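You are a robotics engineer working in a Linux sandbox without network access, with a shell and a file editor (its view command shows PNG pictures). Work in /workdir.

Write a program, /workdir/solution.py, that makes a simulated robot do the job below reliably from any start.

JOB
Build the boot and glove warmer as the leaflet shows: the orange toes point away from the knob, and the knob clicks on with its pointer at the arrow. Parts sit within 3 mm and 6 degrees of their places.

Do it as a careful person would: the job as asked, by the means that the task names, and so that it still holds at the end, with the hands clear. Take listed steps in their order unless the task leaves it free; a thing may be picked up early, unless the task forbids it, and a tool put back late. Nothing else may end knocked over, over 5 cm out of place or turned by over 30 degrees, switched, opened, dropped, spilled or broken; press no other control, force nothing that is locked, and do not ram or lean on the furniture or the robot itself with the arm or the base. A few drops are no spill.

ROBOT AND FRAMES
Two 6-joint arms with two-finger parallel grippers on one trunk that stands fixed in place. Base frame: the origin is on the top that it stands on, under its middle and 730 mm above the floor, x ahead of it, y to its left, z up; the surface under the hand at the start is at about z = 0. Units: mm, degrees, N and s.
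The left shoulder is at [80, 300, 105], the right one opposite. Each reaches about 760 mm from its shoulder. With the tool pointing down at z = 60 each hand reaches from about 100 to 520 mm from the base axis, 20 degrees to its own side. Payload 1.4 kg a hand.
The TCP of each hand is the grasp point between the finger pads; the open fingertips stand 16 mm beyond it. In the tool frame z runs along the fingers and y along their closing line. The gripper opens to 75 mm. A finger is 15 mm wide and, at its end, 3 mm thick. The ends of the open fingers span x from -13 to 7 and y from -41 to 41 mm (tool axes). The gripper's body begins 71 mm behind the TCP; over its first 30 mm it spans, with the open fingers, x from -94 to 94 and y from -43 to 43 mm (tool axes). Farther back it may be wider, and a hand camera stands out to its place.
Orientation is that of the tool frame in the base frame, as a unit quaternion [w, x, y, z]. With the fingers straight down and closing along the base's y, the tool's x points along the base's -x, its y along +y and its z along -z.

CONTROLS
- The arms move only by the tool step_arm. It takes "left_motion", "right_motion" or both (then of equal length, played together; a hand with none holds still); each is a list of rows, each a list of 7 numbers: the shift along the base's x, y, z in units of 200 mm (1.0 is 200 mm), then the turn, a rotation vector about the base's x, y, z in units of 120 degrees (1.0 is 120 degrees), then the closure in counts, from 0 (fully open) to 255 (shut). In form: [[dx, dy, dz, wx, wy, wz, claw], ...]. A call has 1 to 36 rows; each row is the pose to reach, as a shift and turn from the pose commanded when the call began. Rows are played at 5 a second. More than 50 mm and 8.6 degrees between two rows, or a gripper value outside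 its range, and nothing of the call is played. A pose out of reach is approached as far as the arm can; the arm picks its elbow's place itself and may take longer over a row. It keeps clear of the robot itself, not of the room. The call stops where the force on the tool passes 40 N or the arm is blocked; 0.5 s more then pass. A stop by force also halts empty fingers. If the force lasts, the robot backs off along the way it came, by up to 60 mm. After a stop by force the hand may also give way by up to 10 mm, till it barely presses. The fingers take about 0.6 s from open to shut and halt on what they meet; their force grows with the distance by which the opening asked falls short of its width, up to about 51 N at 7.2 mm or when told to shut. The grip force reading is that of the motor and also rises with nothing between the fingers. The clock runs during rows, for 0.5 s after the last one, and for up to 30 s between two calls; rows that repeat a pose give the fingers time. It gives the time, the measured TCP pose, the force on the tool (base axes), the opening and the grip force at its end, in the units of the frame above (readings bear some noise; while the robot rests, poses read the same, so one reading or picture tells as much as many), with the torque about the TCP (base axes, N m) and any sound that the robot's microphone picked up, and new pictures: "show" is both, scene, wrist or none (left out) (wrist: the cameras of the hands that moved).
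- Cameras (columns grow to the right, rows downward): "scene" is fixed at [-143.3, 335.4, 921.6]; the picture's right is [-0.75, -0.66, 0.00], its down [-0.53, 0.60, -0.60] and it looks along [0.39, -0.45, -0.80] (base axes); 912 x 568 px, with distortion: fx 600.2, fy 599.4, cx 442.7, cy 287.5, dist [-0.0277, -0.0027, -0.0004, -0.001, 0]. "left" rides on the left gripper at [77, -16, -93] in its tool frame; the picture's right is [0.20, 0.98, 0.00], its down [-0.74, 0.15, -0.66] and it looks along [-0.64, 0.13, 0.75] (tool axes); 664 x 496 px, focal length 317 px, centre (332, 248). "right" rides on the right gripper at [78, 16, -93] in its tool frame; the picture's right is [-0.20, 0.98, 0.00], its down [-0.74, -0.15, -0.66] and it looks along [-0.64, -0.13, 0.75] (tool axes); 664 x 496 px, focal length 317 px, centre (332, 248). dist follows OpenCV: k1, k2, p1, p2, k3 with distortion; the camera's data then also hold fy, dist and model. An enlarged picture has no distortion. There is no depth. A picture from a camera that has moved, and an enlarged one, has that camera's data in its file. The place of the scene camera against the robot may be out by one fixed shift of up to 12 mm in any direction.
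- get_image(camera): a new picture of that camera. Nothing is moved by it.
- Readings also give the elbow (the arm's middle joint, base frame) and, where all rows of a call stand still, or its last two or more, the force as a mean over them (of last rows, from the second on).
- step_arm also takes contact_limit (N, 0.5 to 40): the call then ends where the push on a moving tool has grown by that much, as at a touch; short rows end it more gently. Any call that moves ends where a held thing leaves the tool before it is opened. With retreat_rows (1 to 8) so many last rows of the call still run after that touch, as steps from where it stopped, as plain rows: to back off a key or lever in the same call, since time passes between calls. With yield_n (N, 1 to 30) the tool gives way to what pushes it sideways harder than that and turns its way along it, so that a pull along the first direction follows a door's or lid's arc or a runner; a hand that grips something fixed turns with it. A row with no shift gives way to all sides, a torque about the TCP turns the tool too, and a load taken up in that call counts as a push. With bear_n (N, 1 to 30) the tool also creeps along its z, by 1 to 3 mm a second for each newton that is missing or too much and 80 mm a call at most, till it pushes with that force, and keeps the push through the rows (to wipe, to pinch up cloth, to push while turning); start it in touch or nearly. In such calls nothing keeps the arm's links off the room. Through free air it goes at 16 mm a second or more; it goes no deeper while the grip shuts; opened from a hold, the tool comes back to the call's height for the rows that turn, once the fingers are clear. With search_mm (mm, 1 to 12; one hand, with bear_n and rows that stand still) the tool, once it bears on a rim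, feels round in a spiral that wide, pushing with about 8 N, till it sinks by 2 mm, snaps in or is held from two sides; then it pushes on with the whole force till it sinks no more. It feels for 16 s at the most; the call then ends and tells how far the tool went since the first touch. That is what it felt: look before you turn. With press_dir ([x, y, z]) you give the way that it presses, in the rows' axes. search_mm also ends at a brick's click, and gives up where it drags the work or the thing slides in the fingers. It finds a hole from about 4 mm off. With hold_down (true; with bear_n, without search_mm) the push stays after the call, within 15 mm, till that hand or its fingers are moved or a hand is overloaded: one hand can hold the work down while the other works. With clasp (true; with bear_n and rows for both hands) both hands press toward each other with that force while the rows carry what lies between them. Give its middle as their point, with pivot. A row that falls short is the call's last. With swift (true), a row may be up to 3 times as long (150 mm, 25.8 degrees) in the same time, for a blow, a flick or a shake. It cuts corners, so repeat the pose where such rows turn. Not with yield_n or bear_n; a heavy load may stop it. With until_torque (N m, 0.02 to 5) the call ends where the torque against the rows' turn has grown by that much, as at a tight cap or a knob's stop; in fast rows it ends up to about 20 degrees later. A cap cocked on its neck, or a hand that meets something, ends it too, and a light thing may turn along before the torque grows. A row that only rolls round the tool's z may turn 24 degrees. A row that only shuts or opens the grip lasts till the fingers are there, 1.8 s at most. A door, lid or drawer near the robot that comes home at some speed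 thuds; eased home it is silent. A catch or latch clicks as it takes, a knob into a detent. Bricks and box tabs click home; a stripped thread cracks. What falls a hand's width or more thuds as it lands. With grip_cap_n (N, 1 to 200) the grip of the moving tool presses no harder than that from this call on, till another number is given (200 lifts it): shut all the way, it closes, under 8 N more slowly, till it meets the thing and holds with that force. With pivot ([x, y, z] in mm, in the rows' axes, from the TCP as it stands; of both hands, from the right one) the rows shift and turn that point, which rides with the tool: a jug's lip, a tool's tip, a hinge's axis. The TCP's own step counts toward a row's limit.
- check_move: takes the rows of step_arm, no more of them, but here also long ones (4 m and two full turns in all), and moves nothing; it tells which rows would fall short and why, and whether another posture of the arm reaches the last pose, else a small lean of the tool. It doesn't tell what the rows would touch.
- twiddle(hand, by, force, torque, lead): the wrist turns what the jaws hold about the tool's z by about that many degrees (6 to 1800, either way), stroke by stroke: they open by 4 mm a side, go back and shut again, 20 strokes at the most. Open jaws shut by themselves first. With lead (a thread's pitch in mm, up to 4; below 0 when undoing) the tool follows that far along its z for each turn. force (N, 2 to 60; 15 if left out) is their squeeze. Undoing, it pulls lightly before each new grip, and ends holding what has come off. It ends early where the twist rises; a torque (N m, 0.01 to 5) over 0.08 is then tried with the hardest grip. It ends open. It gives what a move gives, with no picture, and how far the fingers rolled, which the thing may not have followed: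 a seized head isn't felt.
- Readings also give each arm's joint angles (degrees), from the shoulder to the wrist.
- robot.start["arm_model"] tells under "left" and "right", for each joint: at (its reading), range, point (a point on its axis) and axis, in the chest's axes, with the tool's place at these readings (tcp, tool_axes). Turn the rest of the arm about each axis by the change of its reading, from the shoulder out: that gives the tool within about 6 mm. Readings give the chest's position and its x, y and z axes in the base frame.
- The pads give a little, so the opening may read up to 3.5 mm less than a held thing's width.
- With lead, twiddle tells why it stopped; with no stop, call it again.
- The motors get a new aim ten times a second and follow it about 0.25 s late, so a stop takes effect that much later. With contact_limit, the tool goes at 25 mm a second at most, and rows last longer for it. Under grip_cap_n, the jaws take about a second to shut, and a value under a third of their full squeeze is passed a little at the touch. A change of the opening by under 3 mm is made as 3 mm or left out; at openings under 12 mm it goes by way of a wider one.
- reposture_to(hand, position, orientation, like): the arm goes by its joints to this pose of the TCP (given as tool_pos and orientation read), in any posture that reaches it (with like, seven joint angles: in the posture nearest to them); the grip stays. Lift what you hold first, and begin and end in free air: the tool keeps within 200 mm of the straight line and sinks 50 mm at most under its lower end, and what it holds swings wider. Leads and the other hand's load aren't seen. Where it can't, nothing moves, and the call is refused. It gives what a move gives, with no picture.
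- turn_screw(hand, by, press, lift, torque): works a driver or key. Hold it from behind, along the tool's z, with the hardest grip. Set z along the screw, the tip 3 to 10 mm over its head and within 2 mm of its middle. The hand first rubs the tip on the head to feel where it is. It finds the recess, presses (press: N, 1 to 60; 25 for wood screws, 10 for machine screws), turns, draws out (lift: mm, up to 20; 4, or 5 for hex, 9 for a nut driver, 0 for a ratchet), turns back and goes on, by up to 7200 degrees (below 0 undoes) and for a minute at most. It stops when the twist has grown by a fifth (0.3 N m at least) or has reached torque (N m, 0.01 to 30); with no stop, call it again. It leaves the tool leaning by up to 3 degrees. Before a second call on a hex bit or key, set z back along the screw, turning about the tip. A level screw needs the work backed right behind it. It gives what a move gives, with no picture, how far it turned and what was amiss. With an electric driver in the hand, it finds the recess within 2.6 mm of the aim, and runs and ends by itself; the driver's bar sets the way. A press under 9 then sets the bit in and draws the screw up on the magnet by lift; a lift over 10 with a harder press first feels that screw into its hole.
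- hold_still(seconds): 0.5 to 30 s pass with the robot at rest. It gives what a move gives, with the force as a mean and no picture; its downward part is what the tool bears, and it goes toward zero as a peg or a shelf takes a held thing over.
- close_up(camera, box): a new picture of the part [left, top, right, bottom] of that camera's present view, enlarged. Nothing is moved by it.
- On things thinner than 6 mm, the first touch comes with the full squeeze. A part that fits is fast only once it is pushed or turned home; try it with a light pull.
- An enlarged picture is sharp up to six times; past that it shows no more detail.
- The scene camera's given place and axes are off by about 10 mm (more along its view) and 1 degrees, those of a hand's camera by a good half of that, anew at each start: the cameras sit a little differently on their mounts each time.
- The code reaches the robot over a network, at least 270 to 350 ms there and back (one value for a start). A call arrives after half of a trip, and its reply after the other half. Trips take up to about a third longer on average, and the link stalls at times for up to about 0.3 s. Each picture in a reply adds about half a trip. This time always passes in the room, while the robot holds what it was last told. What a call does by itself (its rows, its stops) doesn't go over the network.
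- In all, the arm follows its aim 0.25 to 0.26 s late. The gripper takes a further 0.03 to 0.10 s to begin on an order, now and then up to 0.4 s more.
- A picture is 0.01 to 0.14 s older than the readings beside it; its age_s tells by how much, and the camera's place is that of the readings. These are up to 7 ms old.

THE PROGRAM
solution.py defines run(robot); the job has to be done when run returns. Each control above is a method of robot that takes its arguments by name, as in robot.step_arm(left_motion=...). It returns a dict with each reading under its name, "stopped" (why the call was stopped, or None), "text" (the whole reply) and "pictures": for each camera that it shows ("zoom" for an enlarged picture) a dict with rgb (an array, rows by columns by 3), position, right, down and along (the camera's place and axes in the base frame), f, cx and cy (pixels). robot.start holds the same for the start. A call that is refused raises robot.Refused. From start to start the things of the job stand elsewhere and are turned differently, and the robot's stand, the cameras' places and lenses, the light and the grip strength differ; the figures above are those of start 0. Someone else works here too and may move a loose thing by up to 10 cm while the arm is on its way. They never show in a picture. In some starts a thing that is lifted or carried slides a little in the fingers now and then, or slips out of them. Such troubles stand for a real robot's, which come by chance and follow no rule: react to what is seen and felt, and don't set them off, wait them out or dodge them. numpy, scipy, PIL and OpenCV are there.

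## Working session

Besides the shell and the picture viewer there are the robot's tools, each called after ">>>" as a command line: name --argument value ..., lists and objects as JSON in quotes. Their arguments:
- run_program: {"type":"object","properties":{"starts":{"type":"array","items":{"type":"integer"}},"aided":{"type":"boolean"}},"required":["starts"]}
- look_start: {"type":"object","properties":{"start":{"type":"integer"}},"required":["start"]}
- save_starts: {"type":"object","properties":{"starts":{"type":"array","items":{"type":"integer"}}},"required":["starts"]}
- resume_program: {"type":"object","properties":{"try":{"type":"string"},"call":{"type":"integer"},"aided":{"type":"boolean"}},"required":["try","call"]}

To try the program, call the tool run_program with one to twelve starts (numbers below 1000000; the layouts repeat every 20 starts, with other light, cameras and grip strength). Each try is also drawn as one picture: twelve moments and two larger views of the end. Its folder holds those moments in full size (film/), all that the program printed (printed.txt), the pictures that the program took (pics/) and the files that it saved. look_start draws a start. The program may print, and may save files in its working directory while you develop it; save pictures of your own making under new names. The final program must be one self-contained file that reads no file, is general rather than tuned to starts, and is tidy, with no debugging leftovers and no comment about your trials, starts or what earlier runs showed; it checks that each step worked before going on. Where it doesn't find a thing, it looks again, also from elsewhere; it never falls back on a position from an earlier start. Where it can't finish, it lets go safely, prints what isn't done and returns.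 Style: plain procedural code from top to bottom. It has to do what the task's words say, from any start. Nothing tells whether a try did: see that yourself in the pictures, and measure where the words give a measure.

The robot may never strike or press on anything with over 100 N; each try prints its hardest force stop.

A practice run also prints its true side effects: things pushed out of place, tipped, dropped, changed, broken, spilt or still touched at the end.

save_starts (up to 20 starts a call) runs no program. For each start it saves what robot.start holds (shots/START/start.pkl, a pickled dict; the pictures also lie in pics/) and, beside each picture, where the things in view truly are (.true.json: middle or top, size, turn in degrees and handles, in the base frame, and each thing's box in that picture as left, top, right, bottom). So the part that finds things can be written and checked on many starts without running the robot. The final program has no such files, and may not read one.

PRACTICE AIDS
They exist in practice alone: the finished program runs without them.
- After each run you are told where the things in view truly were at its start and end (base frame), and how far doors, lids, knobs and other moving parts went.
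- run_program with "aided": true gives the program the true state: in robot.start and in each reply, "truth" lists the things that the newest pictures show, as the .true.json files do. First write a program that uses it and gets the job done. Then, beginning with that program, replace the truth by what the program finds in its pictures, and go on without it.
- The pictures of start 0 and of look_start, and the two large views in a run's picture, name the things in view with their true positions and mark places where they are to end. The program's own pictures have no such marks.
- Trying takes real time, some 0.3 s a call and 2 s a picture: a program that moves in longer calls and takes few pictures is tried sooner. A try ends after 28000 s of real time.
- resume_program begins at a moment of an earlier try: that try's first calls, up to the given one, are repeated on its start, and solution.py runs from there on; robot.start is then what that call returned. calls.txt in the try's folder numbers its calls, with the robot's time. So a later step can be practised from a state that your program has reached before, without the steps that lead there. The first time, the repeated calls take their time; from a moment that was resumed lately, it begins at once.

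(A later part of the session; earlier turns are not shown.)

```bash
cd /workdir && cat src/z_debug.py; cat tmp/sum.py; cat dev/ed.py
```

```text
# ================================================================ DEBUG ONLY
import pickle, time, sys, traceback, copy
np.set_printoptions(precision=1, suppress=True, linewidth=200)
DBG = SimpleNamespace(n=0, job=None, looks=0, truth=[], log=open('trace.txt', 'w'), fits=[], calls=open('calls.pkl', 'wb'), zoom=False, resume=None, t0=time.time(), limit=3600, max_looks=220)
_KIND = {'air filter': 'filter', 'timer knob': 'knob', 'filter rest': 'rest', 'warmer base': 'base'}


def say(*a, loud=False):
    print(*a, file=DBG.log, flush=True)
    if loud:
        print(*a)


class Spy:
    def __init__(self, robot):
        self._r, self.start, self.Refused = robot, robot.start, robot.Refused

    def __getattr__(self, name):
        def call(**kw):
            if time.time() - DBG.t0 > DBG.limit or DBG.looks > DBG.max_looks:
                raise SystemError('guard')
            r = getattr(self._r, name)(**kw)
            DBG.n += 1
            pickle.dump((DBG.n, name, kw, {k: v for k, v in r.items() if k not in ('pictures',)}), DBG.calls); DBG.calls.flush()
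            if 'truth' in r and r.get('pictures'):
                DBG.truth = r['truth']
            if name == 'step_arm':
                h = 'left' if 'left_motion' in kw else 'right'
                job = DBG.job
                T = true_tool(job.state, h, read_joints(r, h) + job.play[h])
                o = {k: v for k, v in kw.items() if 'motion' not in k}
                extra = [l for l in r['text'].split('\n') if not l.startswith(('left_', 'right_', 'chest', 't:', 'truth', 'stopped')) and 'joints allow' not in l and len(l) < 400 and l]
                s = ''
                if job.held and job.held.hand == h and job.base:
                    P = inverse(thing_pose(job.state, job.base)) @ T @ job.held.pose
                    s = 'part %s' % P[:3, 3]
                say('  c%d t%.1f %s n%d' % (DBG.n, r['t'], h[0], len(kw[h + '_motion'])), T[:3, 3], s, 'F', np.array(r[h + '_ft_force']), 'w', r[h + '_grip_width'], ' '.join('%s=%s' % kv for kv in o.items() if kv[0] not in ('press_dir', 'show')), (r['stopped'] or '')[:110], ' | '.join(extra)[:300] if 'show' not in o else '')
            return r
        return call


def snapshot(job):
    return {k: v for k, v in vars(job).items() if k not in ('robot', 'reply', 'charts', 'searched')}


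_fit_pose = fit_pose
def fit_pose(*a):
    r = _fit_pose(*a)
    DBG.fits.append(r)
    return r


def truth_of(kind, T):
    c = apply(T, (SHAPES[kind].low + SHAPES[kind].high) / 2)
    o = [(np.linalg.norm(c - t['centre']), i) for i, t in enumerate(DBG.truth) if _KIND.get(t['name'], t['name']) == kind]
    if not o:
        return ''
    t = DBG.truth[min(o)[1]]
    return 'est-true %s true %s yaw %s tilt %s' % (c - t['centre'], t['centre'], t['yaw'], t['tilt'])


_take_view = take_view
def take_view(job, hand):
    view = _take_view(job, hand)
    DBG.looks += 1
    pic = job.reply['pictures'][hand]
    reply = {k: v for k, v in job.reply.items() if k not in ('pictures', 'text')}
    call, zoom = DBG.n, None
    if DBG.zoom and job.held and DBG.zoom(job):
        z = job.robot.close_up(camera=hand, box=[170, 60, 500, 306])['pictures']['zoom']
        zoom = dict(z, rgb=cv2.imencode('.png', z['rgb'])[1])
    pickle.dump(dict(job=snapshot(job), hand=hand, call=call, zoom=zoom, reply=reply, picture={k: v for k, v in pic.items() if k != 'rgb'},
                     jpg=cv2.imencode('.png', pic['rgb'])[1], tables=getattr(DBG, 'tables', None)), open('look%03d.pkl' % DBG.looks, 'wb'))
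    return view


_table_colour = table_colour
def table_colour(job, views):
    t = _table_colour(job, views)
    DBG.tables = {**getattr(DBG, 'tables', {}), views[0].hand: t}
    return t


_look = look
def look(job, hand, *a, **k):
    DBG.fits = []
    t0 = time.process_time()
    view = _look(job, hand, *a, **k)
    say(' LOOK %d %.1fs seen' % (DBG.looks, time.process_time() - t0), [t.kind[:2] for t in view.seen], 'shares', ' '.join('%.2f/%d' % (f.share, f.count) for f in DBG.fits[:7]), 'play', np.array2string(job.play[hand], precision=2), 'unsure', [t.kind for t in job.things if t.unsure])
    if job.held and job.held.hand == hand:
        P = held_pose(job)
        B = inverse(thing_pose(job.state, job.base)) @ P
        say('   held slip', to_twist(job.held.pose @ inverse(job.held.unslipped)), 'in base', B[:3, 3], 'axis', np.degrees(B[:2, 2]), 'head %.1f' % heading(B), truth_of(job.held.kind, P))
    if DBG.truth and job.base:
        say('   base', job.state[job.base.slot], truth_of('base', thing_pose(job.state, job.base)))
    return view


def traced(name, text):
    inner = globals()[name]

    def outer(job, *a, **k):
        say('%s c%d' % (name.upper(), DBG.n), text(job, *a))
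        t0 = time.process_time()
        r = inner(job, *a, **k)
        if name.startswith('choose'):
            say('  (%.1fs)' % (time.process_time() - t0))
        return r
    globals()[name] = outer


traced('pick', lambda job, thing, hand, hold, w, m: '%s %s at %s tilt %.0f%s%s' % (thing.kind, hand, job.state[thing.slot], lean(hold @ TOOL_DOWN) * np.sign(1e-6 - hold[2, 0]), ' TIGHT' * (m < 3), ' STANCE %s w%d' % (thing.stance[2], w) if thing.stance[2, 2] < .9 else ''))
traced('set_down', lambda job, goal, spot: goal[:3, 3])
traced('push_home', lambda job, goal: '%s %s' % (job.held.kind, goal[:3, 3]))
traced('choose_pick', lambda job, things: things[0].kind)
traced('choose_seat', lambda job: '')
traced('choose_place', lambda job: '')
traced('look_at', lambda job, spot: '%s missing %s' % (spot, {k: missing(job, k) for k in NEEDED if missing(job, k)}))
_measure_seated = measure_seated
def measure_seated(job, view, kind, seat):
    e = _measure_seated(job, view, kind, seat)
    say('SEATED', kind, None if e is None else to_twist(e), '%.2f/%d' % (DBG.fits[-1].share, DBG.fits[-1].count), truth_of(kind, thing_pose(job.state, job.base) @ seat))
    return e


_advance = advance
def advance(job, kind):
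    try:
        _advance(job, kind)
    except Trouble as t:
        say('TROUBLE c%d' % DBG.n, t)
        raise


_new_job = new_job
def new_job(robot):
    DBG.job = _new_job(Spy(robot))
    return DBG.job


_survey = survey
def survey(job):
    if DBG.resume:
        d = pickle.load(open(DBG.resume, 'rb'))
        vars(job).update(d['job'])
        for t in job.things:
            t.extras = [(SHAPES[min(SHAPES, key=lambda k: abs(SHAPES[k].high - f.high).sum())], T) for f, T in t.extras]
        DBG.tables, DBG.n = d['tables'], d['call']
        job.charts = {h: colour_chart(t) for h, t in d['tables'].items()}
        look(job, d['hand'])
        return
    _survey(job)
    for t in job.things:
        say('THING', t.kind, job.state[t.slot], '?' * int(t.unsure))
    say('missing', {k: missing(job, k) for k in NEEDED if missing(job, k)})


_run = run
def run(robot):
    t0 = time.time()
    try:
        _run(robot)
    except Exception:
        say(traceback.format_exc())
        print(traceback.format_exc().strip().split('\n')[-1])
    say('done', len(DBG.job.done), 'calls', DBG.n, 'looks', DBG.looks, 'real %.0f s' % (time.time() - t0), 'cpu %.0f' % time.process_time(), loud=True)
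import sys,re,glob
# compact summary of traces: sum.py run-prefix
for f in sorted(glob.glob(f'runs/{sys.argv[1]}*/trace.txt')):
    print('==',f);L=open(f).read().split('\n');cur='';n=0;la=0
    for l in L:
        if l.startswith(('PICK','SET_DOWN','TROUBLE','done')) or l.startswith('PUSH_HOME'):
            if la: cur+=' look_at*%d'%la;la=0
            if l.startswith('PUSH'): cur+=' |PUSH '+l.split()[1];continue
            if cur: print(cur);n+=1
            cur=re.sub(r'\s+',' ',l)[:75]
            if n>45: break
        elif l.startswith('LOOK_AT'): la+=1
        elif 'bear_n' in l and ' part ' in l:
            z=float(re.search(r'part \[(.*?)\]',l).group(1).split()[2]);cur+=' %s%s:%.1f'%('S' if 'search' in l else '',re.search(r'bear_n=(\d+)',l).group(1),z)+('♪' if 'sound' in l.lower() or 'click' in l else '')
        elif l.startswith('SEATED'): cur+=' => '+re.sub(r'\s+',' ',re.sub(r'est-true.*?true','T',l[l.index('[') if 'None' not in l else 7:]))
    print(cur)
def sub(path, old, new):
    s=open(path).read()
    assert s.count(old)==1, (path, old[:60], s.count(old))
    open(path,'w').write(s.replace(old,new))
def between(path, a, b, new):
    s=open(path).read(); i=s.index(a); j=s.index(b,i) if b else len(s)
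    open(path,'w').write(s[:i]+new+s[j:])
```

```bash
cd /workdir && grep -n "^def " src/c_vision.py src/a_geom.py src/b_models.py | cut -c1-140 && sed -n '/^def add_thing/,$p' src/c_vision.py
```

```text
src/c_vision.py:5:def make_view(picture, reply, hand):
src/c_vision.py:13:def project(view, points):
src/c_vision.py:17:def in_picture(view, pixels, border=4):
src/c_vision.py:21:def sample(image, pixels):
src/c_vision.py:26:def blocked(part, eye, points, margin):
src/c_vision.py:41:def hidden_by(bodies, eye, points, margin, spare=None):
src/c_vision.py:52:def outline(part, eye, step):
src/c_vision.py:70:def visible_edges(view, T, bodies, screens):
src/c_vision.py:98:def edges_in_view(view, T, edges):
src/c_vision.py:106:def edge_jacobian(view, T, edges, points, normals):
src/c_vision.py:113:def find_edges(view, pixels, normals, signs, reach):
src/c_vision.py:130:def slope_field(view, blur):
src/c_vision.py:143:def rough_fit(view, T, edges, spread):
src/c_vision.py:168:def fit_pose(view, guess, spread, edges_at):
src/c_vision.py:205:def extras_of(job, kind, stance):
src/c_vision.py:210:def headless(kind, stance):
src/c_vision.py:215:def add_thing(job, kind, x, y, turn, stance, doubt):
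src/c_vision.py:223:def placed(T, bodies):
src/c_vision.py:227:def own_bodies(thing):
src/c_vision.py:231:def thing_bodies(job, thing):
src/c_vision.py:235:def table_bodies(job, but=None, doubtful=True):
src/c_vision.py:240:def robot_bodies(job, view):
src/c_vision.py:248:def held_bodies(job, view):
src/c_vision.py:255:def view_camera(job, view):
src/c_vision.py:259:def measure(job, view, model, used, edges_at, doubt=None):
src/c_vision.py:272:def absorb(job, view, fit):
src/c_vision.py:290:def calibrate_on_fingers(job, view):
src/c_vision.py:297:def screens_of(job, view, thing):
src/c_vision.py:303:def measure_thing(job, view, thing, doubt=None):
src/c_vision.py:316:def pointer_angle(view, T):
src/c_vision.py:329:def measure_held(job, view):
src/c_vision.py:351:def measure_seated(job, view, kind, seat):
src/a_geom.py:28:def rotation(axis, angle):
src/a_geom.py:37:def rot_x(angle):
src/a_geom.py:41:def rot_y(angle):
src/a_geom.py:45:def rot_z(angle):
src/a_geom.py:49:def shift(x, y, z):
src/a_geom.py:55:def pose(axes, position):
src/a_geom.py:61:def inverse(T):
src/a_geom.py:65:def apply(T, points):
src/a_geom.py:71:def from_twist(twist):
src/a_geom.py:78:def to_twist(T):
src/a_geom.py:82:def gap(A, B):
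src/a_geom.py:88:def heading(T):
src/a_geom.py:92:def lean(T):
src/a_geom.py:107:def arm_origin(hand):
src/a_geom.py:111:def link_poses(hand, q):
src/a_geom.py:125:def tool_pose(hand, q):
src/a_geom.py:129:def solve_joints(hand, T):
src/a_geom.py:148:def gravity_torques(q):
src/a_geom.py:155:def sensitivity(model, state, used):
src/a_geom.py:162:def read_joints(reply, hand):
src/a_geom.py:171:def camera_mount(hand):
src/a_geom.py:190:def joint_errors(state, hand, q):
src/a_geom.py:195:def arm_error(state, hand):
src/a_geom.py:200:def true_links(state, hand, q):
src/a_geom.py:206:def true_tool(state, hand, q):
src/a_geom.py:210:def true_mount(state, hand):
src/a_geom.py:214:def true_camera(state, hand, q):
src/a_geom.py:218:def joints_for(state, hand, T):
src/a_geom.py:224:def joint_room(q):
src/a_geom.py:229:def thing_pose(state, thing):
src/b_models.py:6:def directions(around, levels):
src/b_models.py:16:def piece(points, distinct=False):
src/b_models.py:25:def turned(profile, x=0.0, y=0.0, distinct=False):
src/b_models.py:32:def rounded(corners, radius):
src/b_models.py:37:def block(low, high, radius=0.0):
src/b_models.py:43:def mark(corners, sign, spacing=3.0):
src/b_models.py:57:def bar(x0, x1, half_width, z, sign, turn=0.0, origin=(0, 0, 0)):
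src/b_models.py:62:def grille(x, y, z, spokes):
src/b_models.py:75:def spigot(z, x=0.0, y=0.0, distinct=False):
src/b_models.py:79:def shape(pieces, marks=(), **facts):
src/b_models.py:85:def tube_shape(length, colour):
src/b_models.py:90:def boot_shape():
src/b_models.py:97:def filter_shape():
src/b_models.py:109:def base_shape():
src/b_models.py:134:def resting(kind, turns):
src/b_models.py:160:def hand_shape(opening):
src/b_models.py:166:def finger_edges(opening):
src/b_models.py:178:def rod(a, b, radius):
src/b_models.py:188:def arm_shape(f, with_hand):
def add_thing(job, kind, x, y, turn, stance, doubt):
    size = len(job.state)
    job.state = np.r_[job.state, x, y, turn]
    job.spread = block_diag(job.spread, np.diag(np.square([*doubt[:2], 0.1 if headless(kind, stance) else doubt[2]])))
    return SimpleNamespace(kind=kind, slot=slice(size, size + 3), stance=stance, extras=extras_of(job, kind, stance),
                           unsure=True, eye=None, failures=0, checked=False)


def placed(T, bodies):
    return [(form, T @ place) for form, place in bodies]


def own_bodies(thing):
    return [(SHAPES[thing.kind], np.eye(4))] + thing.extras


def thing_bodies(job, thing):
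    return placed(thing_pose(job.state, thing), own_bodies(thing))


def table_bodies(job, but=None, doubtful=True):
    return [body for thing in job.things if thing is not but and (doubtful or not thing.unsure)
            for body in thing_bodies(job, thing)]


def robot_bodies(job, view):
    """The robot's own bodies that may stand in the view."""
    other = OTHER[view.hand]
    return [(hand_shape(view.opening), true_tool(job.state, view.hand, view.q)), (STAND, np.eye(4)),
            (arm_shape(true_links(job.state, view.hand, view.q), False), np.eye(4)),
            (arm_shape(true_links(job.state, other, view.other_q), True), np.eye(4))]


def held_bodies(job, view):
    if job.held is None:
        return []
    q = view.q if job.held.hand == view.hand else view.other_q
    return [(SHAPES[job.held.kind], true_tool(job.state, job.held.hand, q) @ job.held.pose)]


def view_camera(job, view):
    return true_camera(job.state, view.hand, view.q)


def measure(job, view, model, used, edges_at, doubt=None):
    """Fit what the model places in the camera's frame, within the state's uncertainty or the given doubt.

    The model takes the state followed by the play in the joints, and depends on the used entries.
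    """
    start = np.r_[job.state, np.zeros(6)]
    A = sensitivity(model, start, used)
    spread = A @ block_diag(job.spread, np.diag(JOINT_PLAY ** 2)) @ A.T + np.diag([0.1] * 3 + [0.02] * 3)
    fit = fit_pose(view, model(start), spread if doubt is None else np.diag(np.square(doubt)), edges_at)
    fit.model, fit.used = model, used
    return fit


def absorb(job, view, fit):
    """Correct the state by a fit, unless the two contradict each other."""
    size = len(job.state)
    start = state = np.r_[job.state, np.zeros(6)]
    stiffness = np.linalg.inv(block_diag(job.spread, np.diag(JOINT_PLAY ** 2)))
    for _ in range(2):
        A = sensitivity(fit.model, state, fit.used)
        miss = to_twist(inverse(fit.pose) @ fit.model(state))
        total = stiffness + A.T @ fit.information @ A
        state = state + np.linalg.solve(total, A.T @ (fit.pull - fit.information @ miss) - stiffness @ (state - start))
    miss = to_twist(inverse(fit.pose) @ fit.model(state))
    if (state - start) @ stiffness @ (state - start) + miss @ fit.information @ miss > 50:
        return False
    job.state, job.spread = state[:size], np.linalg.inv(total)[:size, :size]
    view.q = view.q + state[size:]
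    return True


def calibrate_on_fingers(job, view):
    edges = finger_edges(view.opening)
    fit = measure(job, view, lambda state: inverse(true_mount(state, view.hand)),
                  np.r_[ARM_STATE[view.hand]][24:], lambda T: edges)
    return fit.share > 0.85 and absorb(job, view, fit)


def screens_of(job, view, thing):
    """All that may hide a thing, in the camera's frame."""
    others = robot_bodies(job, view) + table_bodies(job, thing) + held_bodies(job, view)
    return placed(inverse(view_camera(job, view)), others)


def measure_thing(job, view, thing, doubt=None):
    """Fit a thing on the table. Small things tell less about the camera's pose than their edges suggest."""
    def model(state):
        return inverse(true_camera(state, view.hand, view.q + state[..., -6:])) @ thing_pose(state, thing)

    screens = screens_of(job, view, thing)
    fit = measure(job, view, model, np.r_[ARM_STATE[view.hand], thing.slot, -6:0],
                  lambda T: visible_edges(view, T, own_bodies(thing), screens), doubt)
    if fit.count and thing.kind != 'base':
        fit.information, fit.pull = 0.3 * fit.information, 0.3 * fit.pull
    return fit


def pointer_angle(view, T):
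    """Direction of the red pointer on a knob that has the pose T in the camera's frame, or None."""
    angles, radii = np.arange(0, 360, 2), np.arange(4, 12.5, 0.5)
    points = apply(T @ rot_z(angles), np.c_[radii, 0 * radii, 18 + 0 * radii])
    redness = shades(sample(view.image, project(view, points)))[..., 1].mean(1)
    redness -= np.median(redness)
    if redness.max() < 0.1:
        return None
    peak = angles[redness.argmax()]
    offsets = (angles - peak + 180) % 360 - 180
    return peak + np.average(offsets, weights=np.maximum(redness - redness.max() / 3, 0) * (abs(offsets) < 45))


def measure_held(job, view):
    """Find the part between the fingers, where it may have slid along the pads or swung between them."""
    held, mount = job.held, true_mount(job.state, view.hand)
    screens = [(hand_shape(view.opening), inverse(mount))] + placed(inverse(view_camera(job, view)), table_bodies(job))
    fits = []
    for looseness in (1, 3, 6):
        slip = to_twist(held.pose @ inverse(held.unslipped)) * (1, 0, 1, 0, 1, 0)
        A = sensitivity(lambda twist: from_twist(twist) @ held.unslipped, slip, np.arange(6))
        spread = A @ np.diag(np.square([2 * looseness, 0.4, 2 * looseness, 0.7, 3 * looseness, 0.7])) @ A.T
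        fits.append(fit_pose(view, inverse(mount) @ from_twist(slip) @ held.unslipped, spread,
                             lambda T: visible_edges(view, T, [(SHAPES[held.kind], np.eye(4))], screens)))
        if fits[-1].share > 0.8:
            break
    fit = fits[np.argmax([fit.share - 0.05 * number for number, fit in enumerate(fits)])]
    held.seen = fit.share > 0.5
    if held.seen:
        held.pose = mount @ fit.pose
        if held.kind == 'knob':
            turn = rot_z(pointer_angle(view, fit.pose) or 0)
            held.pose, held.unslipped = held.pose @ turn, held.unslipped @ turn


def measure_seated(job, view, kind, seat):
    """Pose of a fitted part against its seat on the base, or None if the view doesn't show it there."""
    back, base = inverse(view_camera(job, view)), thing_pose(job.state, job.base)
    others = [body for body in table_bodies(job) if gap(body[1], base @ seat)[0] > 1]
    screens = placed(back, robot_bodies(job, view) + others)
    fit = fit_pose(view, back @ base @ seat, np.diag(np.square([0.6, 0.6, 3, 1.5, 1.5, 3])),
                   lambda T: visible_edges(view, T, [(SHAPES[kind], np.eye(4))], screens))
    if fit.share < 0.5:
        return None
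    turn = pointer_angle(view, fit.pose) if kind == 'knob' else None
    return inverse(back @ base @ seat) @ fit.pose @ rot_z(turn or 0)
```

```bash
cd /workdir && grep -n "PUSH_HOME" runs/014_start62/trace.txt | tail -3; awk '/PUSH_HOME.*boot/{c++} c==1' runs/014_start62/trace.txt | head -40 | cut -c1-230
```

```text
500:PUSH_HOME c275 long tube [ 42. -55. 130.]
554:PUSH_HOME c305 long tube [ 42.  55. 130.]
653:PUSH_HOME c355 boot nozzle [ 42. -55. 230.]
PUSH_HOME c355 boot nozzle [ 42. -55. 230.]
  c356 t680.6 l n4 [237.9   3.5 190.7] part [ -14.5 -296.8  152.7] F [-0.1  0.5 -2.4] w 41.2   
  c357 t683.4 l n9 [297.1 247.  353.5] part [ 47.4 -54.7 315.6] F [-2.  -1.2 -5.9] w 41.2   
  c358 t684.8 l n2 [294.6 247.4 304. ] part [ 41.7 -53.3 266. ] F [0.5 0.3 3.6] w 41.2   
  c359 t685.9 l n1 [294.5 247.4 303.7] part [ 41.6 -53.3 265.6] F [-0.3  0.2  0.2] w 41.2   
 LOOK 106 0.2s seen ['ba'] shares 0.93/65 0.85/137 play [-0.03  0.03  0.03 -0.02 -0.05  0.  ] unsure []
   held slip [ 1.6  0.   1.3 -0.2 -0.5  0. ] in base [ 41.9 -53.3 265.1] axis [-0.1  0.2] head -0.2 est-true [-1.   1.3  0.1] true [311.0, 246.0, 293.0] yaw -91.0 tilt 1
   base [252.5 300.5   0.1] est-true [-2.5  0.5  1.9] true [255.0, 300.0, 39.0] yaw -90.0 tilt 0
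  c360 t687.6 l n2 [294.7 244.7 293.6] part [ 41.6 -55.9 255.5] F [0.2 0.7 1.3] w 41.2   
  c361 t688.6 l n1 [294.7 244.8 293.6] part [ 41.6 -55.8 255.5] F [0.6 0.6 0.6] w 41.2   
 LOOK 107 0.2s seen ['ba'] shares 0.96/67 0.90/145 play [-0.02 -0.    0.01  0.08 -0.03 -0.03] unsure []
   held slip [ 1.6  0.   1.2 -0.3 -0.7  0. ] in base [ 40.8 -55.5 255.5] axis [0.1 0.1] head -0.1 est-true [-1.8  1.  -0.5] true [311.0, 244.0, 284.0] yaw -90.0 tilt 1
   base [252.5 300.3   0.2] est-true [-2.5  0.3  1.9] true [255.0, 300.0, 39.0] yaw -90.0 tilt 0
  c362 t690.3 l n2 [294.9 244.7 290.1] part [ 41.6 -55.8 252.1] F [ 2.1 -0.4  1.9] w 41.2   
  c363 t691.4 l n1 [294.4 245.7 289.4] part [ 41.1 -54.8 251.4] F [ 1.2 -0.7  2.3] w 41.2   
  c364 t692.5 l n1 [295.2 245.3 288.7] part [ 42.3 -55.1 250.8] F [-0.6  2.1 -5.1] w 41.2   
  c365 t695.1 l n9 [297.2 244.9 268. ] part [ 45.5 -55.8 230. ] F [1.3 1.5 5.4] w 41.2 bear_n=8  
  c366 t698.0 l n10 [299.  245.  268.4] part [ 47.9 -55.9 230.5] F [-1.5  0.8  3.4] w 41.2 bear_n=1  
  c367 t699.1 l n1 [299.  245.  268.4] part [ 47.9 -55.9 230.5] F [-1.8  0.8  3.5] w 41.2   
  c368 t701.0 l n3 [298.5 244.9 260.4]  F [-0.2  0.7  0.5] w 64.1   
  c369 t702.9 l n5 [298.1 245.4 320.2]  F [-0.5  1.  -3.2] w 64.1   
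  c370 t704.0 l n1 [298.1 245.3 320.3]  F [-0.6 -0.7 -1.5] w 64.1   
 LOOK 109 0.2s seen ['ba'] shares 0.63/161 play [-0.07 -0.    0.02 -0.1  -0.08  0.05] unsure []
   base [252.5 300.2   0.3] est-true [-2.6  0.2  1.9] true [255.0, 300.0, 39.0] yaw -90.0 tilt 0
SEATED boot nozzle [ 1.2 -0.3 -0.5 -0.2  0.4  7.5] 0.99/158 est-true [-2.7 -0.5  0. ] true [313.0, 246.0, 258.0] yaw -83.0 tilt 0
LOOK_AT c370 [310.3 245.5 258. ] missing {}
  c371 t705.8 l n2 [298.9 247.1 369.5]  F [-1.2  0.3 -4.8] w 64.1   
  c372 t710.4 l n18 [ 25.5 649.4 243.3]  F [0.  3.5 3.6] w 64.1   
  c373 t715.1 r n19 [ 373.7 -366.   270. ]  F [-1.4 -0.6 -2.3] w 75.0   
  c374 t719.7 r n18 [229.4 133.5 304.1]  F [ 1.  -7.3 -4.6] w 75.0   
  c375 t720.8 r n1 [229.7 133.3 304.3]  F [-0.5 -2.3 -1.8] w 75.0   
 LOOK 110 0.3s seen ['ba', 'bo'] shares 0.76/556 1.00/70 play [-0.    0.    0.01  0.02  0.05  0.  ] unsure []
   base [252.5 300.3   0.3] est-true [-2.6  0.3  1.9] true [255.0, 300.0, 39.0] yaw -90.0 tilt 0
SEATED boot nozzle [ 0.3  0.4 -0.8 -0.3  0.6  7.7] 0.96/165 est-true [-2.6 -0.4  0. ] true [313.0, 246.0, 258.0] yaw -83.0 tilt 0
LOOK_AT c375 [310.4 245.6 258. ] missing {}
  c376 t723.1 r n4 [251.3  73.3 279. ]  F [0.6 1.9 2.1] w 75.0   
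  c377 t724.2 r n1 [251.2  73.6 278.9]  F [0.2 1.7 1. ] w 75.0   
 LOOK 111 0.2s seen ['ba'] shares 0.75/479 play [ 0.12  0.01  0.01  0.01 -0.03 -0.04] unsure []
   base [252.5 300.3   0.4] est-true [-2.6  0.3  1.9] true [255.0, 300.0, 39.0] yaw -90.0 tilt 0
SEATED boot nozzle [-0.   0.8 -1.  -0.5  0.   7.4] 0.97/167 est-true [-2.5 -0.3  0. ] true [313.0, 246.0, 258.0] yaw -83.0 tilt 0
```

```bash
cd /workdir && awk '/PUSH_HOME.*filter/{c++} c==1' runs/014_start60/trace.txt | head -34 | cut -c1-230; cat tmp/m3.py
```

```text
PUSH_HOME c66 filter [-4.  0. 20.]
  c67 t165.8 r n2 [310.1  26.8 177.6] part [ 57.5 228.3 114.3] F [0.9 1.8 0.5] w 11.0   
  c68 t169.1 r n12 [ 255.5 -201.3  188.2] part [  3.8   2.3 125.1] F [2.  2.4 2.1] w 11.0   
  c69 t170.3 r n2 [ 252.2 -201.7  142.6] part [-4.5  0.3 79.3] F [2.1 1.4 2.7] w 11.0   
  c70 t171.3 r n1 [ 252.1 -201.6  142.5] part [-4.7  0.4 79.2] F [1.1 0.4 0.3] w 11.0   
 LOOK 24 0.3s seen ['ba', 'sh', 'sh', 'lo'] shares 1.00/59 0.92/456 0.95/104 0.95/84 0.97/33 play [ 0.07  0.04  0.04 -0.07  0.09 -0.02] unsure []
   held slip [ 0.6  0.2  1.7  0.1 -1.3 -0.1] in base [-4.6  0.4 78.4] axis [-0.2 -0. ] head 0.1 est-true [ 2.2 -1.6 -0.6] true [250.0, -200.0, 110.0] yaw 90.0 tilt 2
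   base [ 257.  -202.     0.7] est-true [ 1.9 -2.   1.9] true [255.0, -200.0, 39.0] yaw -90.0 tilt 0
  c71 t173.0 r n2 [ 252.4 -202.4  129.3] part [-5.3 -0.6 66.5] F [0.  0.7 0.2] w 11.0   
  c72 t174.1 r n1 [ 253.1 -201.   129.4] part [-4.   1.1 66.6] F [1.4 0.7 0.7] w 11.0   
  c73 t175.1 r n1 [ 253.2 -201.2  129.3] part [-4.   0.9 66.5] F [0.8 0.3 0.2] w 11.0   
 LOOK 25 0.4s seen ['ba', 'sh', 'sh', 'lo'] shares 1.00/59 0.94/449 0.96/109 0.93/81 1.00/25 play [-0.06 -0.   -0.01 -0.05  0.09  0.02] unsure []
   held slip [ 0.6  0.2  2.   0.1 -1.3 -0.2] in base [-3.5  0.5 66.6] axis [ 0.  -0.2] head -0.1 est-true [ 2.4 -1.7 -0.4] true [251.0, -200.0, 98.0] yaw 90.0 tilt 2
   base [ 256.8 -202.     0.7] est-true [ 1.8 -2.   1.9] true [255.0, -200.0, 39.0] yaw -90.0 tilt 0
  c74 t176.8 r n2 [ 252.9 -202.8  125.3] part [-4.2 -0.6 62.2] F [1.2 0.9 0.2] w 11.0   
  c75 t179.5 r n9 [ 253.6 -201.4  109.1] part [-2.9  0.9 46.1] F [1.2 0.1 4. ] w 11.0 bear_n=8  
  c76 t181.9 r n8 [ 253.5 -201.5   83.5] part [-2.6  0.9 20.5] F [ 0.1 -0.6  8.7] w 11.0 bear_n=16  
  c77 t184.3 r n8 [ 252.7 -201.7   81.2] part [-2.9  1.1 18.2] F [-1.  -3.4 19.9] w 11.0 bear_n=22  
  c78 t187.2 r n10 [ 253.  -201.3   83. ] part [-2.9  1.3 19.9] F [-2.5 -2.2  5.5] w 11.0 bear_n=1  
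  c79 t188.2 r n1 [ 253.  -201.3   83. ] part [-2.9  1.3 19.9] F [-2.5 -1.   5.5] w 11.0   
  c80 t190.0 r n3 [ 251.7 -201.9   78.3]  F [-0.6  0.   0.7] w 34.0   
  c81 t191.7 r n4 [ 253.5 -202.   134.3]  F [-2.3 -0.3 -0.8] w 34.0   
  c82 t192.7 r n1 [ 253.5 -201.7  134.3]  F [-0.8 -0.7 -0.7] w 34.0   
 LOOK 27 0.3s seen ['ba', 'sh', 'sh', 'bo'] shares 0.93/393 0.97/109 1.00/47 1.00/52 play [ 0.01  0.02 -0.   -0.02 -0.06  0.02] unsure []
   base [ 256.8 -202.     0.8] est-true [ 1.8 -2.   1.9] true [255.0, -200.0, 39.0] yaw -90.0 tilt 0
SEATED filter [ 0.1  0.  -0.7 -1.5  0.2 -0.5] 0.97/31 est-true [ 1.8 -2.1 -1. ] true [251.0, -200.0, 52.0] yaw 90.0 tilt 1
CHOOSE_PICK c82 knob
  (0.1s)
PICK c82 knob right at [ 392.6 -528.1  631.5] tilt 0
  c83 t194.6 r n2 [ 254.  -201.8  182.7]  F [-1.4 -0.4 -2.1] w 52.0   
  c84 t198.3 r n14 [ 338.1 -309.8  195. ]  F [ 2.9 -0.8  1.6] w 52.0   
  c85 t201.9 r n14 [ 393.8 -526.6  173.7]  F [-1.8  2.4 -0.8] w 52.0   
  c86 t203.5 r n3 [ 394.1 -529.9   55.3]  F [-2.7  3.4 -0.8] w 52.0   
  c87 t204.5 r n1 [ 394.3 -529.2   54.9]  F [ 0.7  0.2 -0.4] w 52.0   
import sys;sys.path.insert(0,'dev')
from off import *
import glob,re
# every boot push: truth before release and after
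for f in sorted(glob.glob('runs/%s*/trace.txt'%sys.argv[1])):
    L=open(f).read().split('\n');run=f.split('/')[1];prev=''
    for i,l in enumerate(L):
        if l.startswith('SEATED boot') and not any(x.startswith('LOOK_AT') for x in L[i-9:i]):
            n=int([x for x in L[i-4:i] if 'LOOK' in x][-1].split()[1])
            out=run[4:]
            for k in (n-2,n-1,n):
                d=pickle.load(open(f'runs/{run}/look%03d.pkl'%k,'rb'));p=np.array(d['reply'][d['hand']+'_tool_pos'])
                b=[t for t in d['reply']['truth'] if t['name']=='boot nozzle']
                t=min(b,key=lambda t:np.linalg.norm(p-t['centre'])) if b else None
                out+=' | %s %.0f t%.0f'%(np.array(t['centre']).astype(int),t['yaw']+90,t['tilt']) if t else ' | -'
            rows=[x for x in L[i-9:i] if x.startswith('  c')]
            g=lambda x:np.array(re.search(r'\[(.*?)\]',x).group(1).split(),float)
            F=np.array(re.search(r'F \[(.*?)\]',rows[-4]).group(1).split(),float)
            print(out,'jump',g(rows[-3])-g(rows[-4]),'F',F)
```

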